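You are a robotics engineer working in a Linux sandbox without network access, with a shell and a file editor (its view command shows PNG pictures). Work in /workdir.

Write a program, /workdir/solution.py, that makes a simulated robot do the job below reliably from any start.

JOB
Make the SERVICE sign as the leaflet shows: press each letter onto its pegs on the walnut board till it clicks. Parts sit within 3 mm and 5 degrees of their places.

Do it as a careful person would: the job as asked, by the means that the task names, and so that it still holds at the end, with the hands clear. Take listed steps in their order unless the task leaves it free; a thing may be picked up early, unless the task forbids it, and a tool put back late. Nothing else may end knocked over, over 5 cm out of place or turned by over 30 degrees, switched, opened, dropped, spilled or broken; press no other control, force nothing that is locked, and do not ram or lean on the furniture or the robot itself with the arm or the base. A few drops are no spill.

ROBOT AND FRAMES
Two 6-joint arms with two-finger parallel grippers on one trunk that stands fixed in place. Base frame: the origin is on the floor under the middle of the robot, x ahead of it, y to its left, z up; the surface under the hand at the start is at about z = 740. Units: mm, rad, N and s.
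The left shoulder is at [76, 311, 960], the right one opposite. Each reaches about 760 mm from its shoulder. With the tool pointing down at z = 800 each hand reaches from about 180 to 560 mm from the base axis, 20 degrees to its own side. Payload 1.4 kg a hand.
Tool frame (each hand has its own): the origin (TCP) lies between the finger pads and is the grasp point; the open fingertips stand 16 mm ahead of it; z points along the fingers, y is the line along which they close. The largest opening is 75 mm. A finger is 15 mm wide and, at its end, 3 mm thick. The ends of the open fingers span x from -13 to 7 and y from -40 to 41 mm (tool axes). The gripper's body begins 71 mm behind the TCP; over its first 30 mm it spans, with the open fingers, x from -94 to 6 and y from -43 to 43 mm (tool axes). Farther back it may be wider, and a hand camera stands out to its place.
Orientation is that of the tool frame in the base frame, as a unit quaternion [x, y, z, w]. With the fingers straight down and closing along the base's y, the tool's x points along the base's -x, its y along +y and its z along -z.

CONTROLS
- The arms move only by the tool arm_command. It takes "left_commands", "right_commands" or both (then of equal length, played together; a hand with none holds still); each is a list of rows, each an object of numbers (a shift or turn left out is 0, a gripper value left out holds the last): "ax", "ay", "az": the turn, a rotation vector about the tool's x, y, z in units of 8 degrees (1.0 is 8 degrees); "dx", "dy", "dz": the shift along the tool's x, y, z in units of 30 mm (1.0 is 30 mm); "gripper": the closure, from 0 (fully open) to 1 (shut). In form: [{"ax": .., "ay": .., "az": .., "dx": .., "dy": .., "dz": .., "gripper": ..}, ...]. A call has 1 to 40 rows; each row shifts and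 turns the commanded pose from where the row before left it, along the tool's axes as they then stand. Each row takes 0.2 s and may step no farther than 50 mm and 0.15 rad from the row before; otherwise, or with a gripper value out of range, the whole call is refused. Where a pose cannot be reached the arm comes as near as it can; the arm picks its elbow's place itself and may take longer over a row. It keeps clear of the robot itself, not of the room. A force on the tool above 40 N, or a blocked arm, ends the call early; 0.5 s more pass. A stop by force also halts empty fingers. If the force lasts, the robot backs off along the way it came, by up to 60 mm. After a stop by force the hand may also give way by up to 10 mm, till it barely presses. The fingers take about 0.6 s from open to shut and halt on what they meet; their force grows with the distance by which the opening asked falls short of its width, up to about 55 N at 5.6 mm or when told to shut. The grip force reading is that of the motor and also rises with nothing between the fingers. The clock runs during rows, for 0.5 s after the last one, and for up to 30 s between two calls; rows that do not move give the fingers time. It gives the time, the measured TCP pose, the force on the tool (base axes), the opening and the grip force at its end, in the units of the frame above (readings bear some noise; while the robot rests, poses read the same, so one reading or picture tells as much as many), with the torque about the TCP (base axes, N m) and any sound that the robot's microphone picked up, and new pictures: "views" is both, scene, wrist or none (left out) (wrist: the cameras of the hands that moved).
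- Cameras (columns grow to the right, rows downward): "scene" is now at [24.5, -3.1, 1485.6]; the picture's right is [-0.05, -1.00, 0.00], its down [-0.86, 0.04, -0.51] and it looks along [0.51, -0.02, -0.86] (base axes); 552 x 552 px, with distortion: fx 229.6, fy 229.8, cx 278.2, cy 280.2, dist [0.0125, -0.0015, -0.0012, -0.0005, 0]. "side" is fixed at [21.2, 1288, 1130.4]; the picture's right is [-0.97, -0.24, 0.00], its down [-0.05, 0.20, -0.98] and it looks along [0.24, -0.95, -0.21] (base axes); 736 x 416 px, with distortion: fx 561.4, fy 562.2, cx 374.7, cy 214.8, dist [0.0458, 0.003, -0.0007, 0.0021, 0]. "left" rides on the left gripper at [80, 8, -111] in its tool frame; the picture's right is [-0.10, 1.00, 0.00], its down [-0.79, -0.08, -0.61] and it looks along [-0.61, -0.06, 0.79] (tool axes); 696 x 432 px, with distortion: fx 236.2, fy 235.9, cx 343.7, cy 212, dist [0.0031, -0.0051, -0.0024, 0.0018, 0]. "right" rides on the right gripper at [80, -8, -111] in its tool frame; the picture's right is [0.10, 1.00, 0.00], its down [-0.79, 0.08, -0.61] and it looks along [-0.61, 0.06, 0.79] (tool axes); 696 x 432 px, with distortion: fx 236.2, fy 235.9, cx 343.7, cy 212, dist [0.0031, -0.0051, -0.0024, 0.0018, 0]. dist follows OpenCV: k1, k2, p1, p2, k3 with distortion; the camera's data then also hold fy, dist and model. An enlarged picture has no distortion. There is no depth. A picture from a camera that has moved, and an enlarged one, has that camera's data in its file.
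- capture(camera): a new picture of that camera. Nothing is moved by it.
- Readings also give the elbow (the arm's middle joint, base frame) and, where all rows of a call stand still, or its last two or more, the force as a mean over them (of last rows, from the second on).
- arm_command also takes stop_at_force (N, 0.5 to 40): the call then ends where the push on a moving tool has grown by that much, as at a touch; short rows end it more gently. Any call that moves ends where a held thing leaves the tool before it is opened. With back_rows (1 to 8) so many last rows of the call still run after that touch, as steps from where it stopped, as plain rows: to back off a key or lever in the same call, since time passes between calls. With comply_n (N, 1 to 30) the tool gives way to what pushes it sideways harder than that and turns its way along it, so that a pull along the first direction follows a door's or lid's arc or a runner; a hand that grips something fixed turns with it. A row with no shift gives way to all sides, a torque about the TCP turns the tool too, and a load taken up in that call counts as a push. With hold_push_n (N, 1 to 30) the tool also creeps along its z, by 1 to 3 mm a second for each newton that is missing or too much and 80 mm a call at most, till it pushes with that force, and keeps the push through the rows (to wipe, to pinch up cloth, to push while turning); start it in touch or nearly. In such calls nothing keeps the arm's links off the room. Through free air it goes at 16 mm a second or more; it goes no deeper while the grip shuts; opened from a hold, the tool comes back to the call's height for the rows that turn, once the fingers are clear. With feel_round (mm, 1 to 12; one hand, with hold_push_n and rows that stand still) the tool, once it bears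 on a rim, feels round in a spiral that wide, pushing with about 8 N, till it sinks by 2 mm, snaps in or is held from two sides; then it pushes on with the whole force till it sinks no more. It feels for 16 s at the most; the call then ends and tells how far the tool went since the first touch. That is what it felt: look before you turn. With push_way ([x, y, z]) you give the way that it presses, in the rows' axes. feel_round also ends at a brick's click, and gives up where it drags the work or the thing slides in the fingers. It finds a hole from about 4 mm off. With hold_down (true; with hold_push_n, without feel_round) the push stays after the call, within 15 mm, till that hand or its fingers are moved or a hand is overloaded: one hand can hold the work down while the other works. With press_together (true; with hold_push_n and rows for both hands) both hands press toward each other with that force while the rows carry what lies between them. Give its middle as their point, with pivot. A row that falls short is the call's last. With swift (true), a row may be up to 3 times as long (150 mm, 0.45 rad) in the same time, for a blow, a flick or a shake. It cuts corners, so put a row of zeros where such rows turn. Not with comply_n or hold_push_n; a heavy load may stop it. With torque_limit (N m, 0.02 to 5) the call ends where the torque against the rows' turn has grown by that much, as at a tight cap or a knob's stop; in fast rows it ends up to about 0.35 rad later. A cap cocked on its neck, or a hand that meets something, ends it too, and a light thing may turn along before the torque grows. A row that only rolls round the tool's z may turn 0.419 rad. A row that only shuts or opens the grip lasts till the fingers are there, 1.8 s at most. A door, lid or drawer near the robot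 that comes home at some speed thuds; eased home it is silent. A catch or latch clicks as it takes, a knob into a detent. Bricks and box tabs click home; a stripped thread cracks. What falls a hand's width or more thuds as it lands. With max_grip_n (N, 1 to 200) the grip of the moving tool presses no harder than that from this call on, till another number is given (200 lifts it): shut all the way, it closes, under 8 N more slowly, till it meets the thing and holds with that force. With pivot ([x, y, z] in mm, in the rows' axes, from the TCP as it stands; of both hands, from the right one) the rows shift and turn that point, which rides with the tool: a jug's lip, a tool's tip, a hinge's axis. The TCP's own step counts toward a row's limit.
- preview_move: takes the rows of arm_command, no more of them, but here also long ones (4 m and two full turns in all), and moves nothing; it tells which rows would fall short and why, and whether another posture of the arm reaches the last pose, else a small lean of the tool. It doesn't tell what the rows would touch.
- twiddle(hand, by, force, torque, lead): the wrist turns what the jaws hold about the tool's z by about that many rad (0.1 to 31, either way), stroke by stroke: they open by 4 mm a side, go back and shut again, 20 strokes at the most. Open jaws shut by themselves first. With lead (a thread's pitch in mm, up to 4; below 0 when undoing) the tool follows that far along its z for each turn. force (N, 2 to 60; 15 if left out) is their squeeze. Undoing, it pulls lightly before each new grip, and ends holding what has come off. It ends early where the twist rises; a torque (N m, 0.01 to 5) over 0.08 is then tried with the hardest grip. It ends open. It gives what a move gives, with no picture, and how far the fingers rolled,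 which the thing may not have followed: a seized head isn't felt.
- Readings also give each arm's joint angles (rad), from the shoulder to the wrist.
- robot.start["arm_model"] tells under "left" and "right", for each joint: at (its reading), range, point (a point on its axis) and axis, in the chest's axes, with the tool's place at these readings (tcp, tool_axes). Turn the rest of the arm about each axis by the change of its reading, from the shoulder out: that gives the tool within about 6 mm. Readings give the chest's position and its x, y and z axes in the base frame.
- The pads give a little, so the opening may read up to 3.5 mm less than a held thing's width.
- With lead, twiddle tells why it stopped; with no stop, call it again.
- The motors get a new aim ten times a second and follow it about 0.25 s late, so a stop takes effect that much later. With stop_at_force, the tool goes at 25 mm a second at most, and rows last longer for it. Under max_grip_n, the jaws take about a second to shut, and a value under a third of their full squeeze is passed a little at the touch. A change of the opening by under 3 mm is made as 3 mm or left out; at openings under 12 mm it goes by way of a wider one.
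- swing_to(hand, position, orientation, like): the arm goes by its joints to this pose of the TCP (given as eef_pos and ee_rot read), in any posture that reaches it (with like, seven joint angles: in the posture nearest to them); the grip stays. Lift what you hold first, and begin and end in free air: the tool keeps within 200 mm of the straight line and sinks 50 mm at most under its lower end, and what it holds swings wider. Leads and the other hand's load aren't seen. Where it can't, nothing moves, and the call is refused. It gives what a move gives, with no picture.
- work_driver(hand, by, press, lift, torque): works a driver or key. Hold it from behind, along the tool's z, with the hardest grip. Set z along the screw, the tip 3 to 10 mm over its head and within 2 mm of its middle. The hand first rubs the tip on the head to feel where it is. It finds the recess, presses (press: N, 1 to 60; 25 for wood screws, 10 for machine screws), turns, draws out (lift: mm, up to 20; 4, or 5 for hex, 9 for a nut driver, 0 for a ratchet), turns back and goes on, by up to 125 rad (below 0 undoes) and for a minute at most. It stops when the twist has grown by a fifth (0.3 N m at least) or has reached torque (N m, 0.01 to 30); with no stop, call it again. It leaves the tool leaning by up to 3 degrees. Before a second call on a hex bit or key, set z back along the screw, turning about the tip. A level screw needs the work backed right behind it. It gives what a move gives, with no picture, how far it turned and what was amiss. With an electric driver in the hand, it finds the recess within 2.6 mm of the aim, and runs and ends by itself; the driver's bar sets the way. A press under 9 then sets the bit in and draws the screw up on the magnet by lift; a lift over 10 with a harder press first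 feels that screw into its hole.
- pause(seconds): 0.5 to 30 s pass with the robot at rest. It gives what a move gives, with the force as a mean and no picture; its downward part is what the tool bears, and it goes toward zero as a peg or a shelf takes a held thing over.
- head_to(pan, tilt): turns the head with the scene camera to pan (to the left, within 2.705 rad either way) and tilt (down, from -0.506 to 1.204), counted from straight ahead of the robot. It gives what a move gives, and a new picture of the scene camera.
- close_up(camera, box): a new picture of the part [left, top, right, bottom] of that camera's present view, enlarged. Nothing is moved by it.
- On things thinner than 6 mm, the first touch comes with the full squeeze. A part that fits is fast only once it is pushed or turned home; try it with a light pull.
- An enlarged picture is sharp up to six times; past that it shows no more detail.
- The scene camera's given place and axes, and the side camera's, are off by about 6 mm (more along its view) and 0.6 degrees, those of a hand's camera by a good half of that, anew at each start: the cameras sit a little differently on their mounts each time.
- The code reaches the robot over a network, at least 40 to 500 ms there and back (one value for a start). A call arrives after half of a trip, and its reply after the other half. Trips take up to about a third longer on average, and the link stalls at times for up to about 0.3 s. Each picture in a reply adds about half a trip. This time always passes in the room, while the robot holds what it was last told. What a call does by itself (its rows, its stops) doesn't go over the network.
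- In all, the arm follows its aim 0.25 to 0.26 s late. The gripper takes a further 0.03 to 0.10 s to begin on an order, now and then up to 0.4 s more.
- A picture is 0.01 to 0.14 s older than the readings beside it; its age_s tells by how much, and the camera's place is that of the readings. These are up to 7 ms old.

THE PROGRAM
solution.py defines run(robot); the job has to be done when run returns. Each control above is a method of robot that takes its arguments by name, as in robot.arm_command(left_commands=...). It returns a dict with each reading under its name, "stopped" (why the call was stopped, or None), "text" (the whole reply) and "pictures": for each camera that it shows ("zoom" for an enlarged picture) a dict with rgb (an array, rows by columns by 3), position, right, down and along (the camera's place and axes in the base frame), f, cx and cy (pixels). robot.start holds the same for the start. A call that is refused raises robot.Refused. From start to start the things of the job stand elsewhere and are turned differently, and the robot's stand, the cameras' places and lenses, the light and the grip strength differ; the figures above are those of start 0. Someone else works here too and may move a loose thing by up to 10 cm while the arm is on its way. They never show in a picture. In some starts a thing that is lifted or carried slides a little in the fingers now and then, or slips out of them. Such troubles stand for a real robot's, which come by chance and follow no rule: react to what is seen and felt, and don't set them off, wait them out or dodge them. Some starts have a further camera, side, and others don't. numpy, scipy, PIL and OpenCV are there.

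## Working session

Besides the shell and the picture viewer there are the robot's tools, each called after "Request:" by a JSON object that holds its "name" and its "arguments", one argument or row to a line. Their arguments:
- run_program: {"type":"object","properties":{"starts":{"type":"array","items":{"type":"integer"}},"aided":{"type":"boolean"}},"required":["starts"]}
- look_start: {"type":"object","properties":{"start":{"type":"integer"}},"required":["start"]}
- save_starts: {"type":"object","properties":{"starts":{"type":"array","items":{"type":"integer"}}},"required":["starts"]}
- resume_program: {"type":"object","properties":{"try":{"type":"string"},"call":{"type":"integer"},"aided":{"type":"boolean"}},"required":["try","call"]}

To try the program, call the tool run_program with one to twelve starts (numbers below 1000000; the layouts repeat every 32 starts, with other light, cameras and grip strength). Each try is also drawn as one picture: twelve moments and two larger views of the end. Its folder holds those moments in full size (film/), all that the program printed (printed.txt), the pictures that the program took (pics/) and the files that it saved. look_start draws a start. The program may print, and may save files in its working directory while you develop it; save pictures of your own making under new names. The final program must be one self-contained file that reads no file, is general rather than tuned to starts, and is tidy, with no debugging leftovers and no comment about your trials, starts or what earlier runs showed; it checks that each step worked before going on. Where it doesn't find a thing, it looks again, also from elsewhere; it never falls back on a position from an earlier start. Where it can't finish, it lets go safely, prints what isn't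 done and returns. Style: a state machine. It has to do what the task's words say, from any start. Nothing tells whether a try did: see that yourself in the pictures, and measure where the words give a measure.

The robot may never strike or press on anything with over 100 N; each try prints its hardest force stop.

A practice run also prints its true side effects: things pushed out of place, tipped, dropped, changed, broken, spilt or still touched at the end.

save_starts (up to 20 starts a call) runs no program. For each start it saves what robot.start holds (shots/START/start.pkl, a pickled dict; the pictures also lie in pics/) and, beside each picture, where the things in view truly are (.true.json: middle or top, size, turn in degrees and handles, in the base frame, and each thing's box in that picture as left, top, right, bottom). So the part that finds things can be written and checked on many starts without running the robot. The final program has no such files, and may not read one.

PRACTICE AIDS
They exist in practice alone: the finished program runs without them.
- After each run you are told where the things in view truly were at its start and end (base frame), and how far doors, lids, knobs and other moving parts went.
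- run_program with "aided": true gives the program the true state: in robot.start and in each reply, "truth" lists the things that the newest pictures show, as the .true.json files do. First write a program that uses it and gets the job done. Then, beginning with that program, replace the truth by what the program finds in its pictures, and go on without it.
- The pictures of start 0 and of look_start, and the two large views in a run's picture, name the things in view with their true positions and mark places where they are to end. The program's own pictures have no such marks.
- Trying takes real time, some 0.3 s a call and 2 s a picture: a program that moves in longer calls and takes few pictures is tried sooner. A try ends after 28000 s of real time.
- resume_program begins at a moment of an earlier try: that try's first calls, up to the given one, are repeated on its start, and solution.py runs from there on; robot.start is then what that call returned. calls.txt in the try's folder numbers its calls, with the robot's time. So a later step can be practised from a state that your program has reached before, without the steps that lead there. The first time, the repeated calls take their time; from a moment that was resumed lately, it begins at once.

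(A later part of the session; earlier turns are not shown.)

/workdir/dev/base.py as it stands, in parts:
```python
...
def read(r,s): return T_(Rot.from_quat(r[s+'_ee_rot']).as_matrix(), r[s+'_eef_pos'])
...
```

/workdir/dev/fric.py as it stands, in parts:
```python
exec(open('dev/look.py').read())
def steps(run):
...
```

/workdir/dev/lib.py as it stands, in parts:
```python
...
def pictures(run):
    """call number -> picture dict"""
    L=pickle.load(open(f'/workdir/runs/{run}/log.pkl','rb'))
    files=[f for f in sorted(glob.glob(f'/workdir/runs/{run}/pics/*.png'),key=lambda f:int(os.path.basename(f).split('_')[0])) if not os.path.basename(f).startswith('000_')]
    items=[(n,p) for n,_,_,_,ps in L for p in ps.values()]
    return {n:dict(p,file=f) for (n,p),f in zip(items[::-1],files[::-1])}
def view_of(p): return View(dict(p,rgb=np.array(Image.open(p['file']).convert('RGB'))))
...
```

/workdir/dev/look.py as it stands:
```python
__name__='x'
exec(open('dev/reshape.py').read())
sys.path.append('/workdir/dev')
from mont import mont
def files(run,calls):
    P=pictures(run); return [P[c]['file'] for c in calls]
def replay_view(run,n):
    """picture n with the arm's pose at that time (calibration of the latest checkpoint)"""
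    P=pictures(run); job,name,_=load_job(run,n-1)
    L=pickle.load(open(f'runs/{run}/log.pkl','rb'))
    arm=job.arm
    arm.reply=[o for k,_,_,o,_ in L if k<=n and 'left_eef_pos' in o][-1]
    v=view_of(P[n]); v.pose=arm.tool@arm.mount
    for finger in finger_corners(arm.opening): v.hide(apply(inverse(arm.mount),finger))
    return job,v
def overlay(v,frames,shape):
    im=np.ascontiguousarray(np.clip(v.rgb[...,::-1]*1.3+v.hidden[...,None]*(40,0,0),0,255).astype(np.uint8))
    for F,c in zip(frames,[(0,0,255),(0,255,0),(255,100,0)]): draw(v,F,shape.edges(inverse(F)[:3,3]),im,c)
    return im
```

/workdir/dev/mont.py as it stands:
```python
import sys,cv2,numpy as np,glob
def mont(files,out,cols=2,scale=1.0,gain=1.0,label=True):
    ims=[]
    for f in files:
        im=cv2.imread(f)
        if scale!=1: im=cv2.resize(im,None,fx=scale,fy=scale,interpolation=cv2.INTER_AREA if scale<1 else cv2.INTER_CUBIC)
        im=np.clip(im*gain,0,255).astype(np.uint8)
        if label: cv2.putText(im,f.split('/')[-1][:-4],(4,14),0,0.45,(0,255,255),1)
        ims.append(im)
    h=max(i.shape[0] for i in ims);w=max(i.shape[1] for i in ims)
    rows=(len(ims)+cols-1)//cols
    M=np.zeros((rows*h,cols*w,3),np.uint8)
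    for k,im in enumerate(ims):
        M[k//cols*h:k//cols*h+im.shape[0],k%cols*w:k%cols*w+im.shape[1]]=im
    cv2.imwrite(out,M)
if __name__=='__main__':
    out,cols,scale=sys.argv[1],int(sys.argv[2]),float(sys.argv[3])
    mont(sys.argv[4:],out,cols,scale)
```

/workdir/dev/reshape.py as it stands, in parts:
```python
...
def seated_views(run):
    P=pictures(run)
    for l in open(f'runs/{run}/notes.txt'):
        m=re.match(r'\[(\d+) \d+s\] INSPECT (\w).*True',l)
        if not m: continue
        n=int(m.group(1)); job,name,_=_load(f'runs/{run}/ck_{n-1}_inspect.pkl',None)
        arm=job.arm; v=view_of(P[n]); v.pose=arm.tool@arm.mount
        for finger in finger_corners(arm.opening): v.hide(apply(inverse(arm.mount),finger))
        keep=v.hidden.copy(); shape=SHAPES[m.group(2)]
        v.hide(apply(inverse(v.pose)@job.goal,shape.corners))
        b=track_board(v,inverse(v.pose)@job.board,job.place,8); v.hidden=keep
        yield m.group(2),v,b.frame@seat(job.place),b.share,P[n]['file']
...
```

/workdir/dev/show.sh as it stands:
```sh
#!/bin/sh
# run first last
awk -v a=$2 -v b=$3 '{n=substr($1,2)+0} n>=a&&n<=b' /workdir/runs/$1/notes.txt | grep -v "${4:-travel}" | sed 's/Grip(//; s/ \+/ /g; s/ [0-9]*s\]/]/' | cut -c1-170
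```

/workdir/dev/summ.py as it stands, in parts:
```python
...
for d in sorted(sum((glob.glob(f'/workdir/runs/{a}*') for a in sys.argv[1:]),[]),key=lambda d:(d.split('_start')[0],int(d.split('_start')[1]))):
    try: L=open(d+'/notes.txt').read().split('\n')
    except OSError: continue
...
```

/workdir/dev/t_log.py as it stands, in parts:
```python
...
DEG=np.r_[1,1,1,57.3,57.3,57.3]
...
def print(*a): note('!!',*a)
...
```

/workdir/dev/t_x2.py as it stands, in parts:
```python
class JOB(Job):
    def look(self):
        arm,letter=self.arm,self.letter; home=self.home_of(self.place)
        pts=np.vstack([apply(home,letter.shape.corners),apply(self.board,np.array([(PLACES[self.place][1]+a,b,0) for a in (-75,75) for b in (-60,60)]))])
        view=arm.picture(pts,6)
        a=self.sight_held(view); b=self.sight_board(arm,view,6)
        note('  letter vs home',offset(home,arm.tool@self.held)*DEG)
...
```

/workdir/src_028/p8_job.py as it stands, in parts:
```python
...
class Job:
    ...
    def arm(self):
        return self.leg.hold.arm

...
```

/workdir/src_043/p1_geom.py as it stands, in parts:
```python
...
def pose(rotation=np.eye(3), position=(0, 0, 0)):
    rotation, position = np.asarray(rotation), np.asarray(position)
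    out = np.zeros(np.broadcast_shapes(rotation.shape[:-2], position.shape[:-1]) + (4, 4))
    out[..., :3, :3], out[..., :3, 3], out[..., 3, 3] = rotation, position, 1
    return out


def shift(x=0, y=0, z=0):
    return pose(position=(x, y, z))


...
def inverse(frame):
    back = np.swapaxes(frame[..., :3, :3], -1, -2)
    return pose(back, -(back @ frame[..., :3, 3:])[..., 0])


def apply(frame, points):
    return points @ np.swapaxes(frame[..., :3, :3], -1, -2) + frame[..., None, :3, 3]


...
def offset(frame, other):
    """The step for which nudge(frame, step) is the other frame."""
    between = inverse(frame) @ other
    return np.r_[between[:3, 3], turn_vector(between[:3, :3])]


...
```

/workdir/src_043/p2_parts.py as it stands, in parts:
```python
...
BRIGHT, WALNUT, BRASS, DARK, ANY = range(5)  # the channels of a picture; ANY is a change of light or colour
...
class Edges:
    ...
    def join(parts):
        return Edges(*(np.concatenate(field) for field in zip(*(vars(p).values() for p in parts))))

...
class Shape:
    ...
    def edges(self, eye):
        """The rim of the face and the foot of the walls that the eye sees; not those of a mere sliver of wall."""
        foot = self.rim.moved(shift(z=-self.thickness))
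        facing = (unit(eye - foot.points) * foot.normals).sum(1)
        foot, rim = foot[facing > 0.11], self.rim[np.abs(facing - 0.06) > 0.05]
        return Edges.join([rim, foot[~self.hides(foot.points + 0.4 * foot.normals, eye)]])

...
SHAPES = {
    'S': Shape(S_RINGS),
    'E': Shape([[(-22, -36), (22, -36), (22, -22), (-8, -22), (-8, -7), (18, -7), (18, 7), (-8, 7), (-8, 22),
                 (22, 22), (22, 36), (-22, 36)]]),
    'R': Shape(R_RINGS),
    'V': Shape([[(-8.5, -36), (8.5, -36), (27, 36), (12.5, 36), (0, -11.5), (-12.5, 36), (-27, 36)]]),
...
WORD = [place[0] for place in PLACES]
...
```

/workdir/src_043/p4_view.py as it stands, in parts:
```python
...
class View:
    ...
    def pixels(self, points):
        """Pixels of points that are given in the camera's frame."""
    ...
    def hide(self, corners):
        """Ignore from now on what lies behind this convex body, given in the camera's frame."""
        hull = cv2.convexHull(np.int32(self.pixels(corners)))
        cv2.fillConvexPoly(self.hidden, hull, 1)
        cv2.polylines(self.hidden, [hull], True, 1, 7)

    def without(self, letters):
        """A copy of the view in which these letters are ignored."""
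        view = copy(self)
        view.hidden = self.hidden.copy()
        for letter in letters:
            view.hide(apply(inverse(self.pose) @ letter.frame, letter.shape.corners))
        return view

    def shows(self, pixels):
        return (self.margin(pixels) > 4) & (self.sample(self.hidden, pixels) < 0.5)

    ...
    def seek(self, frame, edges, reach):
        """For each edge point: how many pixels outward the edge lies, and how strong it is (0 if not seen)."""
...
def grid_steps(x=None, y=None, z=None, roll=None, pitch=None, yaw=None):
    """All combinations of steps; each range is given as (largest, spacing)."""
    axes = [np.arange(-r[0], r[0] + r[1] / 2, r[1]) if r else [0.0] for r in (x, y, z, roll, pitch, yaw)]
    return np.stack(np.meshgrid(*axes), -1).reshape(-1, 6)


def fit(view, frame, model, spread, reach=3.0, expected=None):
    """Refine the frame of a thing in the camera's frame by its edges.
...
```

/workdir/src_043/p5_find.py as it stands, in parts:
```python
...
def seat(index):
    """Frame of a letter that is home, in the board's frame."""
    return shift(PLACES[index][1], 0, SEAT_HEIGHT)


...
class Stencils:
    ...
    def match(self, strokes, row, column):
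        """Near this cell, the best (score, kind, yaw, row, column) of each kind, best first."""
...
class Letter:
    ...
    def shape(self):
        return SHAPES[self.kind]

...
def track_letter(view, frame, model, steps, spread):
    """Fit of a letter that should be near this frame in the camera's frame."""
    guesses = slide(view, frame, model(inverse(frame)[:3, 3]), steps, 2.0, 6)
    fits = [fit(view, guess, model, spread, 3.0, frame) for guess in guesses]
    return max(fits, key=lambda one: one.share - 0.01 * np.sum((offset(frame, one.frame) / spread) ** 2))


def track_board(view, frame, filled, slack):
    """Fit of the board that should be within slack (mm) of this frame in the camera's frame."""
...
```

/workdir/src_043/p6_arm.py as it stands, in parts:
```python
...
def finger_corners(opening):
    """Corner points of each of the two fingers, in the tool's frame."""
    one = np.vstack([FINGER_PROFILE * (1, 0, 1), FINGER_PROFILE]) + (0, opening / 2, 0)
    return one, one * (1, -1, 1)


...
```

```bash
cd /workdir; cat > dev/test_I.py <<'EOF'
exec(open('dev/look.py').read())
def seated_I(run):
    try: P=pictures(run)
    except Exception: return
    for l in open(f'runs/{run}/notes.txt'):
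        m=re.match(r'\[(\d+) \d+s\] INSPECT I (.*)True',l)
        if not m: continue
        n=int(m.group(1))
        try: job,v=replay_view(run,n)
        except Exception as e: print(run,e); continue
        filled=getattr(job,'filled',set(range(job.place)))
        keep=v.hidden.copy()
        v.hide(apply(inverse(v.pose)@job.goal,SHAPES['I'].corners))
        b=track_board(v,inverse(v.pose)@job.board,filled,8); v.hidden=keep
        others=[Letter(WORD[i],v.pose@b.frame@seat(i)) for i in filled]
        yield run,n,v.without(others),b.frame@seat(4),b.share,m.group(2)
data=[]
for d in sorted(glob.glob('runs/03[2-9]*')+glob.glob('runs/04*')):
    if os.path.exists(d+'/notes.txt'): data+=list(seated_I(d.split('/')[-1]))
out=[]
for run,n,v,F,share,txt in data:
    out.append((run,n,dict(vars(v)),F,share,txt))
pickle.dump(out,open('/tmp/seatedI.pkl','wb'))
sh=SHAPES['I']
for run,n,v,F,share,txt in data:
    eye=inverse(F)[:3,3]; e=sh.edges(eye); e=e[v.shows(v.pixels(apply(F,e.points)))]
    scale=v.focal[0]/F[2,3]
    px,ac,found,st=v.seek(F,e,2*scale)
    mm=found/ (((v.pixels(apply(F,e.points+e.normals))-px)*ac).sum(1))
    s=np.sign(eye[1]); row=[]
    for foot in (0,1):
        for nrm in ((0,s),(0,-s),(1,0),(-1,0)):
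            k=(np.abs(e.normals[:,:2]@nrm-1)<.01)&((e.points[:,2]<-1)==foot)
            row.append(f'{np.median(mm[k]):5.2f}/{np.median(st[k]):.2f}' if k.any() else '    -     ')
    r=track_letter(v,F,sh.edges,grid_steps((8,2),(8,2),(8/3,8/3),yaw=(0.15,0.05)),(20,20,8/3,.04,.04,.3))
    o=offset(F,r.frame)*DEG; o[1]*=s
    print(run[:3],run[9:].ljust(3),eye.round(),' '.join(row),o[:3].round(1))
EOF
python3 dev/test_I.py
```

```text
032 81  [  5. -89. 142.]  0.25/0.21 -0.41/0.30 -0.06/0.34  0.09/0.41  0.03/0.18     -          -          -      [-0.1 -0.1 -0.6]
032 83  [ -10. -102.  119.]  0.27/0.23 -0.43/0.34 -0.13/0.31     -      -0.10/0.14     -          -          -      [ 0.1 -0.8 -1.5]
032 85  [  -9. -117.  115.]  0.31/0.21 -0.39/0.28 -0.09/0.31     -      -0.17/0.13     -          -          -      [ 0.2 -1.2 -1.7]
036 100 [  7. -88. 138.]  0.20/0.23 -0.37/0.34 -0.05/0.39  0.02/0.44 -0.01/0.21     -          -          -      [-0.1 -0.1 -0.7]
036 101 [  9. -87. 142.]  0.22/0.24 -0.48/0.38     -      -0.10/0.50 -0.01/0.22     -          -          -      [-0.  -0.3 -1.2]
036 102 [  -6. -121.  104.]  0.34/0.25 -0.68/0.36 -0.17/0.37  0.11/0.45 -0.21/0.16     -          -          -      [-0.1 -0.9 -1.2]
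036 103 [ -6. -98. 119.]  0.25/0.22 -0.32/0.34 -0.06/0.32  0.16/0.34 -0.04/0.14     -          -          -      [-0.1  0.1 -0.1]
036 104 [  7. -84. 131.]  0.22/0.21 -0.34/0.29  0.03/0.36  0.08/0.42  0.03/0.19     -          -          -      [-0.   0.1 -0.2]
036 105 [ 11. -85. 137.]  0.21/0.19 -0.28/0.26     -       0.07/0.32  0.02/0.15     -          -          -      [-0.1 -0.1 -0.7]
036 106 [ -11. -101.  126.]  0.32/0.24 -0.35/0.35 -0.09/0.32     -      -0.04/0.14     -          -          -      [ 0.1 -0.6 -1.3]
036 107 [  4. -88. 137.]  0.22/0.22 -0.41/0.32 -0.05/0.35  0.09/0.40  0.03/0.18     -          -          -      [-0.1 -0.1 -0.5]
036 108 [  3. -83. 142.]  0.04/0.19 -0.44/0.35  0.03/0.33 -0.02/0.39 -0.12/0.18     -          -          -      [ 0.  -0.2 -0.7]
036 109 [  8. -62. 151.] -0.02/0.22 -0.37/0.28  0.07/0.37 -0.08/0.43 -0.08/0.22     -          -          -      [ 0.  -0.2 -0.7]
036 123 [   9. -105.  121.]  0.21/0.20 -0.44/0.34  0.22/0.26  0.01/0.32 -0.10/0.17     -          -          -      [0.2 0.6 1.5]
036 91  [   5. -101.  113.]  0.22/0.19 -0.45/0.29 -0.02/0.30  0.06/0.30 -0.08/0.16     -          -          -      [-0.1 -0.2 -0.5]
037 110 [  9. -81. 142.]  0.07/0.19 -0.36/0.31 -0.09/0.28 -0.02/0.41 -0.11/0.19     -          -          -      [ 0.1 -0.1 -0.4]
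037 111 [  4. -81. 136.]  0.09/0.22 -0.37/0.37  0.03/0.35 -0.04/0.42 -0.09/0.19     -          -          -      [ 0.  -0.2 -0.6]
037 112 [  4. -93. 145.]  0.25/0.23 -0.38/0.32 -0.03/0.32  0.03/0.39 -0.01/0.15     -          -          -      [-0.  -0.1 -0.6]
037 113 [ 10. -87. 137.]  0.22/0.18 -0.25/0.25     -       0.11/0.30  0.03/0.14     -          -          -      [-0.2 -0.1 -0.7]
037 114 [  3. -64. 157.] -0.02/0.19 -0.18/0.20  0.11/0.31  0.13/0.32 -0.04/0.13     -          -          -      [0.  0.1 0.4]
037 115 [ -13. -103.  120.]  0.29/0.27 -0.56/0.43 -0.11/0.38     -      -0.11/0.17     -          -          -      [ 0.2 -0.9 -1.7]
037 116 [  7. -80. 139.]  0.06/0.22 -0.33/0.34  0.01/0.36  0.07/0.41 -0.08/0.19     -          -          -      [-0.  -0.1 -0.4]
037 117 [ -10. -124.   94.]  0.48/0.27 -0.87/0.43 -0.23/0.40     -      -0.18/0.21     -          -          -      [ 0.2 -2.  -2.1]
037 118 [  6. -58. 154.]  0.00/0.23 -0.35/0.29 -0.06/0.41  0.04/0.44  0.01/0.19     -          -          -      [-0.1 -0.1 -0.6]
037 119 [  3. -85. 144.]  0.06/0.22 -0.28/0.34 -0.06/0.36  0.10/0.40 -0.13/0.17     -          -          -      [-0.1 -0.2 -0.5]
037 155 [   7. -102.  121.]  0.22/0.20 -0.45/0.41 -0.00/0.32  0.03/0.36 -0.10/0.19     -          -          -      [-0.1 -0.2 -0.6]
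037 187 [  11. -103.  127.]  0.20/0.22 -0.53/0.46     -      -0.01/0.41 -0.13/0.22     -          -          -      [-0.2 -0.9 -1.6]
038 81  [  4. -92. 138.]  0.20/0.22 -0.38/0.30 -0.00/0.30  0.03/0.37  0.00/0.18     -          -          -      [-0.  -0.1 -0.6]
038 83  [ -12. -103.  120.]  0.28/0.24 -0.39/0.32 -0.07/0.31     -      -0.14/0.14     -          -          -      [ 0.2 -0.8 -1.5]
038 85  [ -11. -117.  116.]  0.28/0.20 -0.38/0.27 -0.10/0.30     -      -0.17/0.13     -          -          -      [ 0.2 -1.3 -1.7]
040 1   [  5. -89. 138.]  0.26/0.24 -0.45/0.34  0.03/0.39 -0.02/0.45  0.02/0.21     -          -          -      [ 0.  -0.1 -0.7]
040 2   [ -12. -118.   98.]  0.40/0.23 -0.68/0.33 -0.16/0.31     -      -0.18/0.16     -          -          -      [ 0.2 -1.6 -1.9]
040 3   [  -4. -118.  102.]  0.33/0.26 -0.64/0.40 -0.12/0.46  0.01/0.53 -0.17/0.19     -          -          -      [-0.  -1.  -1.2]
040 5   [  6. -82. 134.]  0.07/0.26 -0.40/0.36 -0.07/0.40  0.05/0.49 -0.08/0.20     -          -          -      [-0.1 -0.3 -0.8]
041 4   [ 11. -86. 142.]  0.17/0.17 -0.27/0.23     -       0.10/0.31  0.00/0.15     -          -          -      [-0.2 -0.1 -0.7]
041 6   [  -6. -126.  104.]  0.36/0.24 -0.58/0.36 -0.15/0.35  0.13/0.42 -0.22/0.15     -          -          -      [-0.1 -0.7 -0.9]
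042 7   [  -6. -121.  101.]  0.37/0.25 -0.62/0.39 -0.18/0.36  0.13/0.44 -0.20/0.17     -          -          -      [-0.1 -0.9 -1.1]
042 9   [ 11. -85. 143.]  0.15/0.22 -0.42/0.30     -      -0.04/0.41 -0.03/0.17     -          -          -      [-0.1 -0.3 -1.1]
043 10  [  -6. -104.  123.]  0.26/0.26 -0.46/0.41 -0.15/0.36  0.10/0.43 -0.13/0.16     -          -          -      [-0.1 -0.5 -1.1]
043 114 [ -11. -118.  113.]  0.34/0.24 -0.33/0.30 -0.07/0.33     -      -0.18/0.13     -          -          -      [ 0.2 -1.2 -1.7]
043 120 [  -2. -103.  124.]  0.30/0.24 -0.35/0.35 -0.04/0.35  0.11/0.39 -0.08/0.14     -          -          -      [-0.1  0.  -0.2]
043 121 [  8. -83. 136.]  0.05/0.19 -0.23/0.29  0.15/0.27  0.10/0.33 -0.09/0.15     -          -          -      [0.1 0.4 0.8]
043 122 [  -5. -108.  117.]  0.23/0.27 -0.44/0.35 -0.15/0.37  0.14/0.40 -0.16/0.16     -          -          -      [-0.1 -0.4 -0.8]
043 124 [   7. -100.  122.]  0.22/0.22 -0.46/0.40  0.04/0.33  0.03/0.35 -0.12/0.19     -          -          -      [-0.  -0.1 -0.4]
043 125 [  5. -84. 136.]  0.14/0.26 -0.42/0.48 -0.20/0.46  0.10/0.56 -0.02/0.25     -          -          -      [-0.2 -0.2 -0.9]
043 126 [  10. -104.  122.]  0.21/0.19 -0.48/0.34     -       0.01/0.32 -0.10/0.17     -          -          -      [-0.2 -0.8 -1.5]
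043 126 [   8. -104.  155.]  0.17/0.21 -0.27/0.38  0.10/0.37  0.05/0.41 -0.07/0.15     -          -          -      [0.  0.2 0.2]
043 127 [  3. -82. 132.]  0.08/0.20 -0.30/0.31  0.02/0.34 -0.01/0.42 -0.11/0.18     -          -          -      [ 0.  -0.2 -0.6]
043 128 [ 10. -88. 138.]  0.23/0.22 -0.36/0.34     -       0.06/0.37  0.02/0.18     -          -          -      [-0.1 -0.2 -0.9]
043 129 [  4. -83. 129.]  0.20/0.23 -0.35/0.36 -0.04/0.41  0.07/0.48 -0.01/0.21     -          -          -      [-0.1 -0.1 -0.6]
043 130 [ -16. -122.   97.]  0.44/0.27 -0.81/0.38 -0.21/0.36     -      -0.19/0.18     -          -          -      [ 0.3 -1.8 -2.1]
```

```bash
cd /workdir; cat > dev/test_thick.py <<'EOF'
exec(open('dev/look.py').read())
def seated(run):
    try: P=pictures(run)
    except Exception: return
    for l in open(f'runs/{run}/notes.txt'):
        m=re.match(r'\[(\d+) \d+s\] INSPECT (\w) (.*)True',l)
        if not m: continue
        n=int(m.group(1))
        try: job,v=replay_view(run,n)
        except Exception as e: print(run,e); continue
        yield run,n,m.group(2),job.place,set(getattr(job,'filled',set(range(job.place)))),job.board,P[n],v.pose,job.arm.opening,job.arm.mount
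data=[]
for d in sorted(glob.glob('runs/03[6-8]*')+glob.glob('runs/043*')):
    if os.path.exists(d+'/notes.txt'): data+=list(seated(d.split('/')[-1]))
pickle.dump(data,open('/tmp/seated.pkl','wb')); print(len(data))
EOF
python3 dev/test_thick.py
cat > dev/test_thick2.py <<'EOF'
exec(open('dev/look.py').read())
for a in sys.argv[1:]: exec(a)
data=pickle.load(open('/tmp/seated.pkl','rb'))
res={}
for run,n,kind,place,filled,board,p,cam,opening,mount in data:
    v=view_of(p); v.pose=cam; sh=SHAPES[kind]
    for finger in finger_corners(opening): v.hide(apply(inverse(mount),finger))
    keep=v.hidden.copy()
    v.hide(apply(inverse(v.pose)@board@seat(place),sh.corners))
    b=track_board(v,inverse(v.pose)@board,filled,8); v.hidden=keep
    v=v.without([Letter(WORD[i],v.pose@b.frame@seat(i)) for i in filled])
    F=b.frame@seat(place); eye=inverse(F)[:3,3]
    rim=lambda eye:(lambda e:e[e.points[:,2]>-3])(sh.edges(eye)); foot=lambda eye:(lambda e:e[e.points[:,2]<-3])(sh.edges(eye))
    only=(1e-3,1e-3,5,1e-5,1e-5,1e-5)
    a=offset(F,fit(v,F,rim,only,2).frame)[2]; c=offset(F,fit(v,F,foot,only,2).frame)[2]
    r=fit(v,F,sh.edges,(20,20,8/3,.04,.04,.3),2); o=offset(F,r.frame)*DEG; o[1]*=np.sign(eye[1])
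    res.setdefault((place,kind),[]).append([a,c,*o,r.share])
for k,x in sorted(res.items()):
    x=np.array(x); print(k,len(x),'med',np.median(x,0),'sd',x.std(0))
EOF
python3 dev/test_thick2.py; python3 - <<'EOF'
import json,glob
f=sorted(glob.glob('/workdir/shots/0/pics/*scene*.true.json')+glob.glob('/workdir/shots/0/*scene*.true.json'))[0]
d=json.load(open(f)); print(json.dumps(d)[:2500])
EOF
```

```text
271
{"time_s": 0.0, "things": [{"name": "letter s", "centre": [567.0, 363.0, 749.0], "size": [48.0, 72.0, 19.0], "yaw": -164.0, "tilt": 0, "foot_top_z": [740.0, 759.0], "box": [168, 254, 189, 269]}, {"name": "letter e", "centre": [455.0, 261.0, 749.0], "size": [44.0, 72.0, 19.0], "yaw": 5.0, "tilt": 0, "foot_top_z": [740.0, 759.0], "box": [191, 278, 212, 292]}, {"name": "letter r", "centre": [570.0, -74.0, 749.0], "size": [49.0, 72.0, 19.0], "yaw": 17.0, "tilt": 0, "foot_top_z": [740.0, 759.0], "box": [281, 250, 295, 265]}, {"name": "letter v", "centre": [283.0, -292.0, 749.0], "size": [54.0, 72.0, 19.0], "yaw": -13.0, "tilt": 0, "foot_top_z": [740.0, 759.0], "box": [350, 312, 374, 329]}, {"name": "letter i", "centre": [214.0, 344.0, 747.0], "size": [14.0, 72.0, 19.0], "yaw": -93.0, "tilt": 90, "foot_top_z": [740.0, 754.0], "box": [161, 341, 171, 362]}, {"name": "letter c", "centre": [346.0, 279.0, 749.0], "size": [48.0, 72.0, 19.0], "yaw": 119.0, "tilt": 0, "foot_top_z": [740.0, 759.0], "box": [183, 303, 202, 324]}, {"name": "letter e", "centre": [541.0, -487.0, 749.0], "size": [44.0, 72.0, 19.0], "yaw": 8.0, "tilt": 0, "foot_top_z": [740.0, 759.0], "box": [384, 253, 406, 266]}, {"name": "letter f", "centre": [412.0, -392.0, 749.0], "size": [44.0, 72.0, 19.0], "yaw": -96.0, "tilt": 0, "foot_top_z": [740.0, 759.0], "box": [372, 278, 387, 298]}, {"name": "letter l", "centre":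 [565.0, 130.0, 749.0], "size": [42.0, 72.0, 19.0], "yaw": -95.0, "tilt": 0, "foot_top_z": [740.0, 759.0], "box": [232, 250, 244, 268]}]}Traceback (most recent call last):
  File "/workdir/dev/test_thick2.py", line 15, in <module>
    a=offset(F,fit(v,F,rim,only,2).frame)[2]; c=offset(F,fit(v,F,foot,only,2).frame)[2]
                                                         ~~~^^^^^^^^^^^^^^^^^
  File "/workdir/src/p4_view.py", line 143, in fit
    edges = edges[view.shows(view.pixels(apply(frame, edges.points)))]
                  ~~~~~~~~~~^^^^^^^^^^^^^^^^^^^^^^^^^^^^^^^^^^^^^^^^^
  File "/workdir/src/p4_view.py", line 60, in shows
    return (self.margin(pixels) > 4) & (self.sample(self.hidden, pixels) < 0.5)
                                        ~~~~~~~~~~~^^^^^^^^^^^^^^^^^^^^^
  File "/workdir/src/p4_view.py", line 41, in sample
    flat = np.float32(pixels).reshape(len(pixels), -1, 2)
ValueError: cannot reshape array of size 0 into shape (0,newaxis,2)
```

```bash
cd /workdir; sed -i 's/c=offset(F,fit(v,F,foot,only,2).frame)\[2\]/c=offset(F,fit(v,F,foot,only,2).frame)[2] if len(foot(eye).points) else 0/' dev/test_thick2.py; time python3 dev/test_thick2.py
```

```text
(0, 'S') 39 med [-0.64 -0.21 -0.05  0.01 -0.68  0.5   0.22  0.12  0.98] sd [0.11 0.19 0.09 0.26 0.29 0.1  0.08 0.17 0.02]
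(1, 'E') 39 med [-0.26  0.33 -0.05 -0.35 -0.72  0.31 -0.03  0.05  1.  ] sd [0.07 0.09 0.05 0.2  0.15 0.1  0.07 0.23 0.01]
(2, 'R') 39 med [-0.18  0.13 -0.09 -0.25 -0.48  0.12  0.13 -0.15  1.  ] sd [0.07 0.11 0.11 0.19 0.16 0.05 0.14 0.27 0.02]
(3, 'V') 39 med [-0.23  0.    0.11 -0.31 -0.84  0.21 -0.08 -0.38  0.98] sd [0.29 0.13 0.11 0.17 0.27 0.24 0.32 0.49 0.02]
(4, 'I') 40 med [-0.39  0.   -0.03 -0.17 -0.65  0.21  0.22 -0.11  1.  ] sd [0.11 0.   0.12 0.57 0.71 0.38 0.44 0.33 0.02]
(5, 'C') 39 med [-0.42 -0.11 -0.04  0.   -0.43  0.45 -0.02 -0.17  0.99] sd [0.1  0.21 0.07 0.23 0.2  0.09 0.11 0.46 0.01]
(6, 'E') 36 med [-0.2   0.27  0.12 -0.19 -0.43  0.21 -0.01 -0.    1.  ] sd [0.17 0.27 0.05 0.23 0.23 0.07 0.12 0.25 0.  ]
real	0m48.002s
user	0m48.823s
sys	0m2.494s
```

```bash
cd /workdir; grep -n "19\b\|19\.0\|9\.5" src/p*.py | grep -v "^src/p2_parts.py.*arc(" ; for t in "18.6,20.0" "18.3,19.9"; do echo $t; python3 dev/test_thick2.py "TH,SEAT_HEIGHT=$t" "exec(open('src/p2_parts.py').read().replace('thickness=19.0','thickness=TH').replace('SEAT_HEIGHT = 20.3','SEAT_HEIGHT = SEAT_HEIGHT'))" > /tmp/th_$t.txt & done; wait; cat /tmp/th_*
```

```text
src/p2_parts.py:65:    def __init__(self, rings, thickness=19.0):
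src/p2_parts.py:125:    'lying I': Shape([[(-9.5, -36), (9.5, -36), (9.5, 36), (-9.5, 36)]], 14.0),
src/p2_parts.py:142:    ('C', 117.0, [(99.5, 0), (117.0, -29)]),
src/p5_find.py:200:        point = point + ray / ray[2] * (SHAPES[kind].thickness - 19)
src/p5_find.py:222:    half, play, size = 19, 12, 3.0
src/p7_plan.py:54:    'lying I': [Grip(0, 0, 0, 19), Grip(0, 0, 90, 72, 'tight')],
src/p8_job.py:191:        chart = Chart([view.without(self.seated) for view in views], *AREA, TABLE_Z + 19)
18.6,20.0
18.3,19.9
(0, 'S') 39 med [-0.24 -0.51  0.17  0.38  0.31 -0.    0.13  0.14  0.98] sd [0.11 0.19 0.09 0.18 0.25 0.09 0.08 0.18 0.02]
(1, 'E') 39 med [-0.1  -0.13 -0.04  0.01 -0.08  0.02 -0.03  0.11  1.  ] sd [0.06 0.08 0.04 0.11 0.14 0.05 0.07 0.24 0.  ]
(2, 'R') 39 med [-0.02 -0.33 -0.08 -0.   -0.08  0.01  0.16 -0.19  0.99] sd [0.06 0.11 0.1  0.12 0.15 0.06 0.25 0.27 0.03]
(3, 'V') 39 med [-0.05  0.    0.08 -0.02 -0.13 -0.04 -0.21 -0.38  1.  ] sd [0.16 0.08 0.09 0.11 0.24 0.27 0.36 0.51 0.02]
(4, 'I') 40 med [-0.18  0.    0.02  0.11 -0.    0.02  0.06 -0.1   1.  ] sd [0.1  0.   0.05 0.2  0.36 0.19 0.32 0.32 0.  ]
(5, 'C') 39 med [-0.2  -0.53 -0.03  0.35  0.28  0.04  0.01 -0.32  0.99] sd [0.1  0.21 0.05 0.11 0.14 0.07 0.09 0.46 0.01]
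(6, 'E') 36 med [ 0.01 -0.18  0.2   0.15  0.24 -0.12 -0.07 -0.01  1.  ] sd [0.14 0.23 0.06 0.21 0.23 0.05 0.11 0.23 0.  ]
(0, 'S') 39 med [-0.34 -0.31  0.07  0.2  -0.03  0.21  0.17  0.14  0.98] sd [0.11 0.19 0.08 0.21 0.27 0.09 0.08 0.17 0.02]
(1, 'E') 39 med [-0.13  0.11 -0.04 -0.14 -0.3   0.17 -0.05  0.11  1.  ] sd [0.06 0.08 0.04 0.15 0.15 0.05 0.05 0.23 0.  ]
(2, 'R') 39 med [-0.05 -0.09 -0.1  -0.13 -0.25  0.08  0.12 -0.17  1.  ] sd [0.06 0.11 0.1  0.13 0.15 0.05 0.19 0.27 0.02]
(3, 'V') 39 med [-0.1   0.    0.09 -0.12 -0.4   0.1  -0.17 -0.38  1.  ] sd [0.18 0.07 0.09 0.11 0.25 0.24 0.37 0.5  0.02]
(4, 'I') 40 med [-0.23  0.    0.02 -0.01 -0.27  0.15  0.12 -0.09  1.  ] sd [0.1  0.   0.07 0.34 0.47 0.25 0.37 0.32 0.01]
(5, 'C') 39 med [-0.24 -0.3  -0.04  0.16 -0.01  0.21 -0.02 -0.25  0.99] sd [0.1  0.21 0.05 0.15 0.16 0.07 0.09 0.46 0.01]
(6, 'E') 36 med [-0.05  0.07  0.17 -0.   -0.    0.04 -0.06 -0.01  1.  ] sd [0.15 0.24 0.05 0.21 0.23 0.06 0.11 0.23 0.  ]
```

```bash
cd /workdir; dev/show.sh 043_start114 325 400
```

```text
[325] PLAN I [247.89 114.21 759. ] 1.23 right x=0, y=0, degrees=0, width=14, style='snug', gap=9.0) True -12 None
[325] arch (0, 0, 0) 7.6
[326] arch (0, 0, 0) 31.4
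[328] letter I 1.0 0.99 [-8.56 -2.25 0.02 0.01 0.03 3.35]
[328] letter lying I 0.54 0.85 [-6.72 0.24 0.19 0.06 0.22 3.34]
[328] holes I [0.99 0.99]
[331] letter I 1.0 0.95 [ 1.06 -0.87 2.18 -0.69 0.46 0.02]
[331] letter lying I 0.52 0.77 [-1.32 1.92 1.92 0.67 0.04 0.08]
[334] sink [ 0.32 2. 18.5 ] [ 0.1 -0.3 0. ]
[335] sink [-1.35 -0.47 14.77] [ 0.4 -0.7 0. ]
[336] sink [ 0.39 1.15 13.04] [-0.2 -0.7 0.8]
[337] sink [1.1 0.35 7.39] [-0.1 0.1 0.2]
[338] sink [-0.4 0.26 4.17] [-0.4 -0.2 0.4]
[339] sink [-0.09 -0.61 -0.27] [-0.7 -1.6 -0.2]
[340] shut 13.3 55.7 [-0.41 0.59 1.09 0.15 -0.07 0.11]
[342] arch (-30, 0, 40) 1.5
[344] held 0.92 -0.11 [ 0.19 -0.07 4.32 -0.2 -0.41 0.39]
[344] board 0.89 [ 1.37 -1.97 -0.94 -0.12 -0.12 -0.02]
[344] letter vs home [-3.42 0.48 43.31 0.37 -0.05 0.61]
[347] held 0.86 -0.07 [ 0.01 0.02 -2.73 0.46 0.12 -0.21]
[347] board 0.87 [-1.1 -0.79 -0.04 0.04 0.15 0.08]
[347] letter vs home [ 1.88 1.16 9.35 0.35 -0.01 -0.38]
[352] sink [-0.7 -0.39 6.36] [1.6 0.5 0.3]
[353] sink [-0.93 0.24 4.13] [-0.1 -0.3 -0.9]
[354] sink [-0.64 -0.16 3.84] [-0.6 -0.3 0.1]
[355] sink [-0.12 0.03 3.74] [-1.1 -0.6 0.8]
[356] sink [0.18 0.02 3.44] [-0.8 -0.8 2.5]
[357] sink [ 0.58 -0.19 3.13] [-1.7 -0.7 2.1]
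[358] sink [0.01 0.52 3.03] [-1.8 -1.2 2.4]
[359] sink [0.4 1.67 2.8 ] [1.3 0.2 6.2]
[360] sink [1.16 0.18 3.12] [3.7 0.6 5.5]
[363] letter I 0.93 0.69 [-0.21 -0.13 0.87 -0.42 1.99 -0.5 ]
[363] letter lying I 0.44 0.33 [ 1.55 2.87 0.72 0.27 0.22 -0.53]
[363] board 0.84 [-0.13 -0.05 0.25 0.07 -0.07 0.08]
[363] INSPECT I [-0.06 -0.16 1.76 -0.47 2.04 -0.58] False
[363] press pose 10.000000000000012 (np.float64(7.895966333220511), np.float64(0.40046903559085))
[363] arch (0, 0, 0) 0.9
[366] sink [ 1.21 -0.43 8.09] [1.4 0.8 0.5]
[367] sink [1.03 0.65 8.14] [0.6 0.3 0.5]
[368] sink [1.14 0.85 7.67] [-0.4 -1.1 2.3]
[369] sink [1.24 0.55 7.49] [-0.1 -0.6 2.4]
[370] press 12.0 [436.48 -93.81 799.91] [ 0.8 -1. 12.5]
[371] press 16.0 [437.45 -94.36 797.82] [ 0.9 -0.4 15.4]
[372] press 20.0 [436.87 -93.39 796.7 ] [-1. -0.4 20. ]
[373] press 24.0 [434.64 -94.46 795.18] [ 1.5 0.2 23.9]
[374] press 28.0 [434.02 -94.3 792.99] [ 2.6 0.4 28. ]
[376] arch (0, 0, 0) 1.2
[378] letter I 0.2 0.81 [ 11.03 5.41 0.07 -0.63 2.48 -15.18]
[378] letter lying I 0.82 0.95 [ 10.21 6.52 3.17 -0.4 -3.13 -21.89]
[378] board 0.81 [ 0.98 0.52 -0.2 -0.16 0.01 -0.11]
[378] INSPECT lying I [ 9.2 5.84 -0.26 -1.19 -1.18 -22.35] False
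[378] PLAN lying I [ 437.2 -103.97 780.74] 3.9 right x=0, y=0, degrees=0, width=19, style='snug', gap=9.0) True 10 (array([ 490., -480.]), -112)
[378] arch (0, 0, 0) 1.5
[380] letter I 1.0 0.78 [ -6.35 11.94 -17.12 1.38 0.28 0.81]
[380] letter lying I 0.86 0.92 [-1.58 -1.65 3.59 0.73 0.8 1.25]
[380] board 0.86 [-1.01 2.09 0.49 0.51 -0.1 0.3 ]
[380] holes I [0.99 0.99]
[380] arch (0, 0, 0) 23.3
[382] letter I 0.69 0.8 [-1.55 -5.68 5.61 -3.37 -1.13 -0.09]
[382] letter lying I 0.99 0.97 [ 4.61 -8.87 19.39 -4.32 1.21 0.24]
[382] board 0.89 [-0.53 -0.69 -0.52 -0.03 -0.2 0.14]
[382] DRAG lying I [ 438.59 -105.28 782.23] right [[ 1.12 -45.6 -7.14]] 4.41470592884596 [ 70.73 -37.38 -0. ] 84.75801043658532
[382] arch (0, 0, 0) 32.7
[384] letter I 0.69 0.86 [ -0.6 3.71 -11.49 1.46 4.81 -0.53]
[384] letter lying I 0.98 0.98 [-0.82 1.53 -0.76 -2.48 0.47 0.78]
[384] board 0.88 [-0.46 0.7 0.38 -0.1 0.07 -0.02]
[388] sink [-0.31 -0.43 9.34] [0.9 0.1 0.7]
[389] sink [ 0.69 -0.55 8.64] [-1.2 -0.5 0.1]
[390] sink [ 0.57 -0.31 6.14] [0.3 0.5 0.1]
[391] sink [-1.27 -1.06 2.79] [-1.1 -0.5 -0.2]
[392] sink [-1.15 0.26 0.48] [ 1.5 1.5 -0.3]
[393] drag [ 0.19 -0.45 -1.55] [-0.1 -0.8 -0.3]
[394] drag [0.82 1.47 0.36] [0. 0.3 0.5]
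[395] drag [-0.29 0.08 0.72] [-0.7 -0.6 -0.7]
[396] drag [-0.96 -0.53 0.04] [-3.5 -1.1 0.4]
[397] drag [ 0.8 1.19 -0.43] [-0.2 -0.1 -1. ]
[398] drag [-0.52 -0.33 0.74] [-2.9 -0.2 -0.5]
[399] drag [ 0.3 0.58 -0.67] [-1.7 -1.1 -0.4]
[400] drag [ 0.82 -1.63 -0.4 ] [-0.3 -0.2 0. ]
```

```bash
cd /workdir; cat > /tmp/a.py <<'EOF'
exec(open('dev/look.py').read())
ims=[]
for n in (344,347,363):
    P=pictures('043_start114'); v=view_of(P[n])
    im=np.uint8(np.clip((v.rgb[...,::-1]/255)**0.6*255,0,255))
    w=np.uint8(np.clip((v.channels[...,WALNUT]+0.4)*160,0,255))
    im=np.vstack([im,np.dstack([w]*3)]); print(im.shape)
    ims.append(cv2.resize(im,None,fx=900/im.shape[0],fy=900/im.shape[0],interpolation=cv2.INTER_AREA))
cv2.imwrite('/tmp/v.png',np.hstack(ims))
EOF
python3 /tmp/a.py
```

```text
(868, 696, 3)
(868, 696, 3)
(868, 696, 3)
```

View /tmp/v.png

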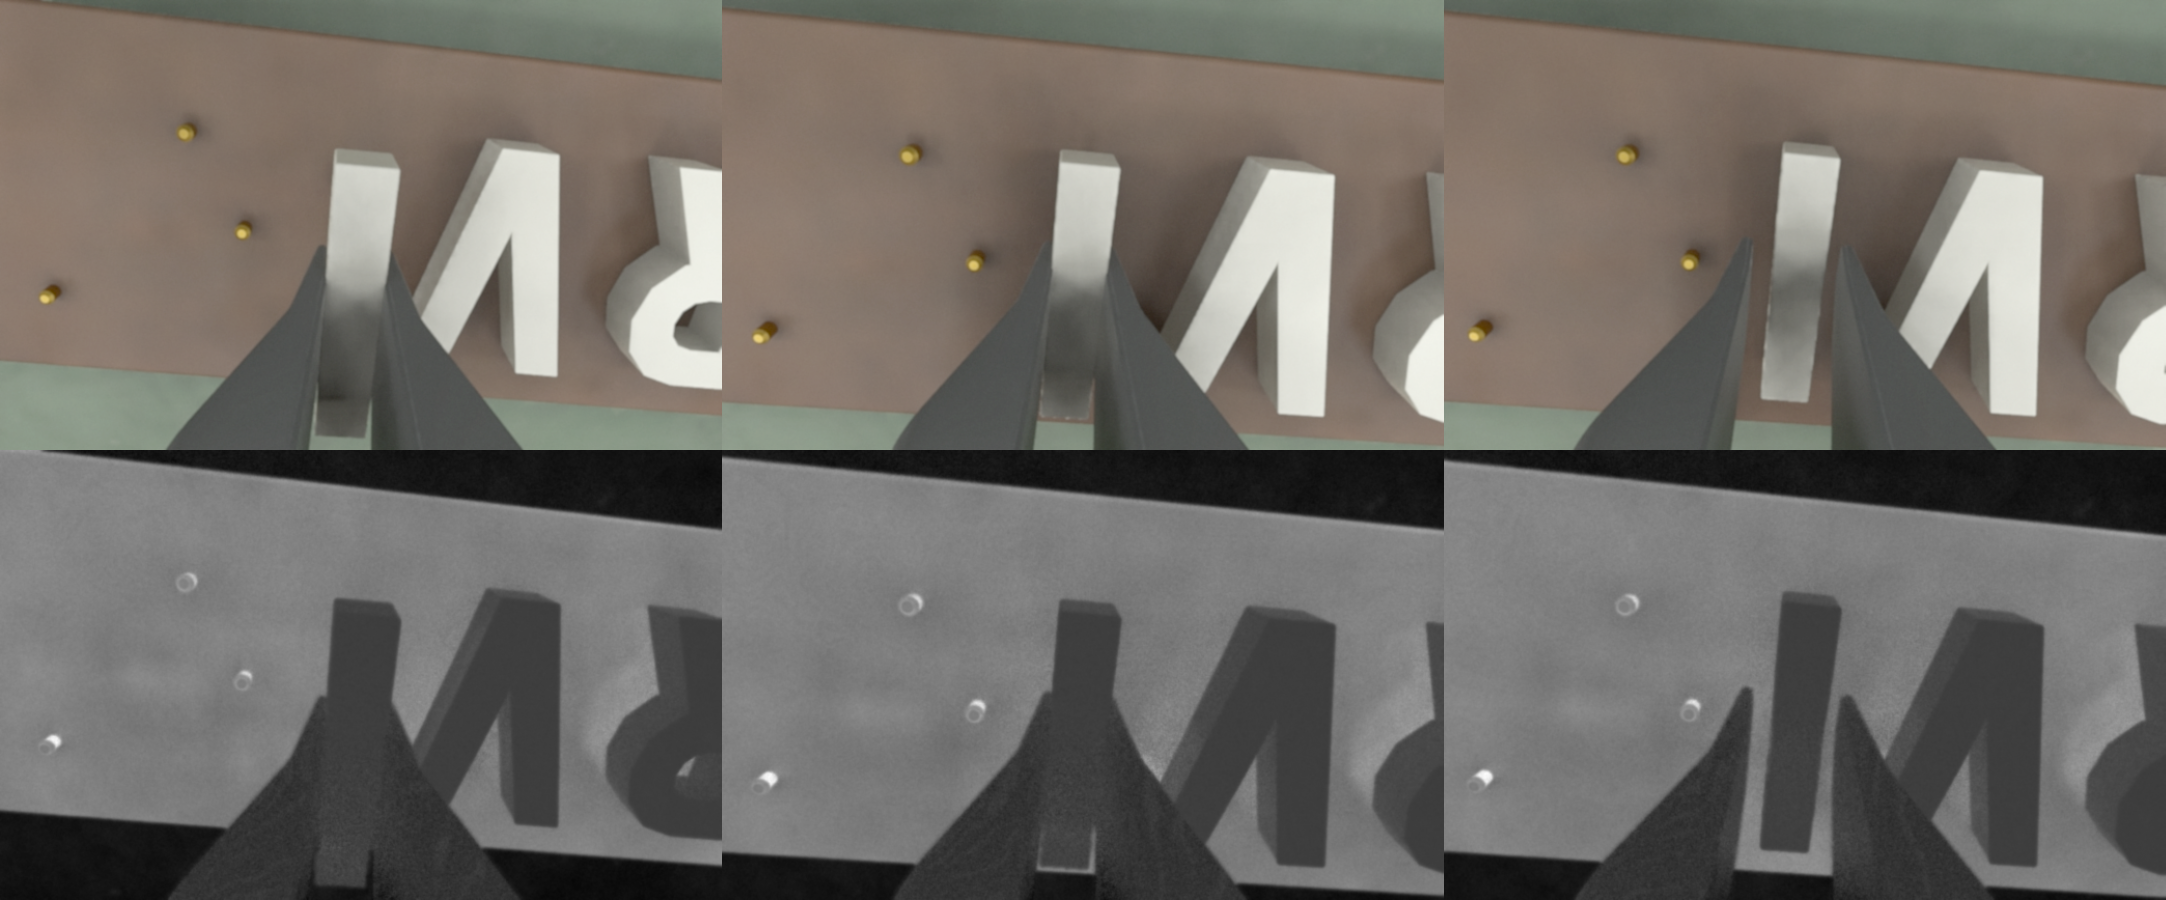

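```bash
cd /workdir; cat > /tmp/a.py <<'EOF'
exec(open('dev/look.py').read())
job,v=replay_view('043_start114',363)
sh=SHAPES['I']; keep=v.hidden.copy()
v.hide(apply(inverse(v.pose)@job.goal,sh.corners))
b=track_board(v,inverse(v.pose)@job.board,job.filled,8); v.hidden=keep
F=b.frame@seat(4); eye=inverse(F)[:3,3]; print(eye)
v=v.without(job.seated)
ims=[]
for dz in (0,3,6,9):
    G=F@shift(*eye/eye[2]*dz)
    r=fit(v,G,sh.edges,(20,20,8,.04,.04,.3),3)
    print(dz,offset(F,r.frame)*DEG,r.share,np.sqrt(np.diag(np.linalg.inv(r.information+1e-9*np.eye(6))))*DEG)
    ims.append(cv2.resize(overlay(v,[r.frame],sh)[100:,260:480],None,fx=2,fy=2))
cv2.imwrite('/tmp/v.png',np.hstack(ims))
EOF
python3 /tmp/a.py
```

```text
[  8.18 -57.72 138.72]
0 [-0.05 -0.16  1.77 -0.53  1.42 -0.58] 0.9295774647887324 [0.04 0.09 0.34 0.34 2.45 0.09]
3 [-0.05 -0.16  1.79 -0.52  2.03 -0.58] 0.9295774647887324 [0.04 0.09 0.34 0.34 2.39 0.09]
6 [-0.05 -0.16  1.8  -0.53  1.98 -0.58] 0.9295774647887324 [0.04 0.09 0.34 0.34 2.4  0.09]
9 [-0.04 -0.16  1.81 -0.54  1.96 -0.59] 0.9295774647887324 [0.04 0.09 0.34 0.34 2.41 0.09]
```

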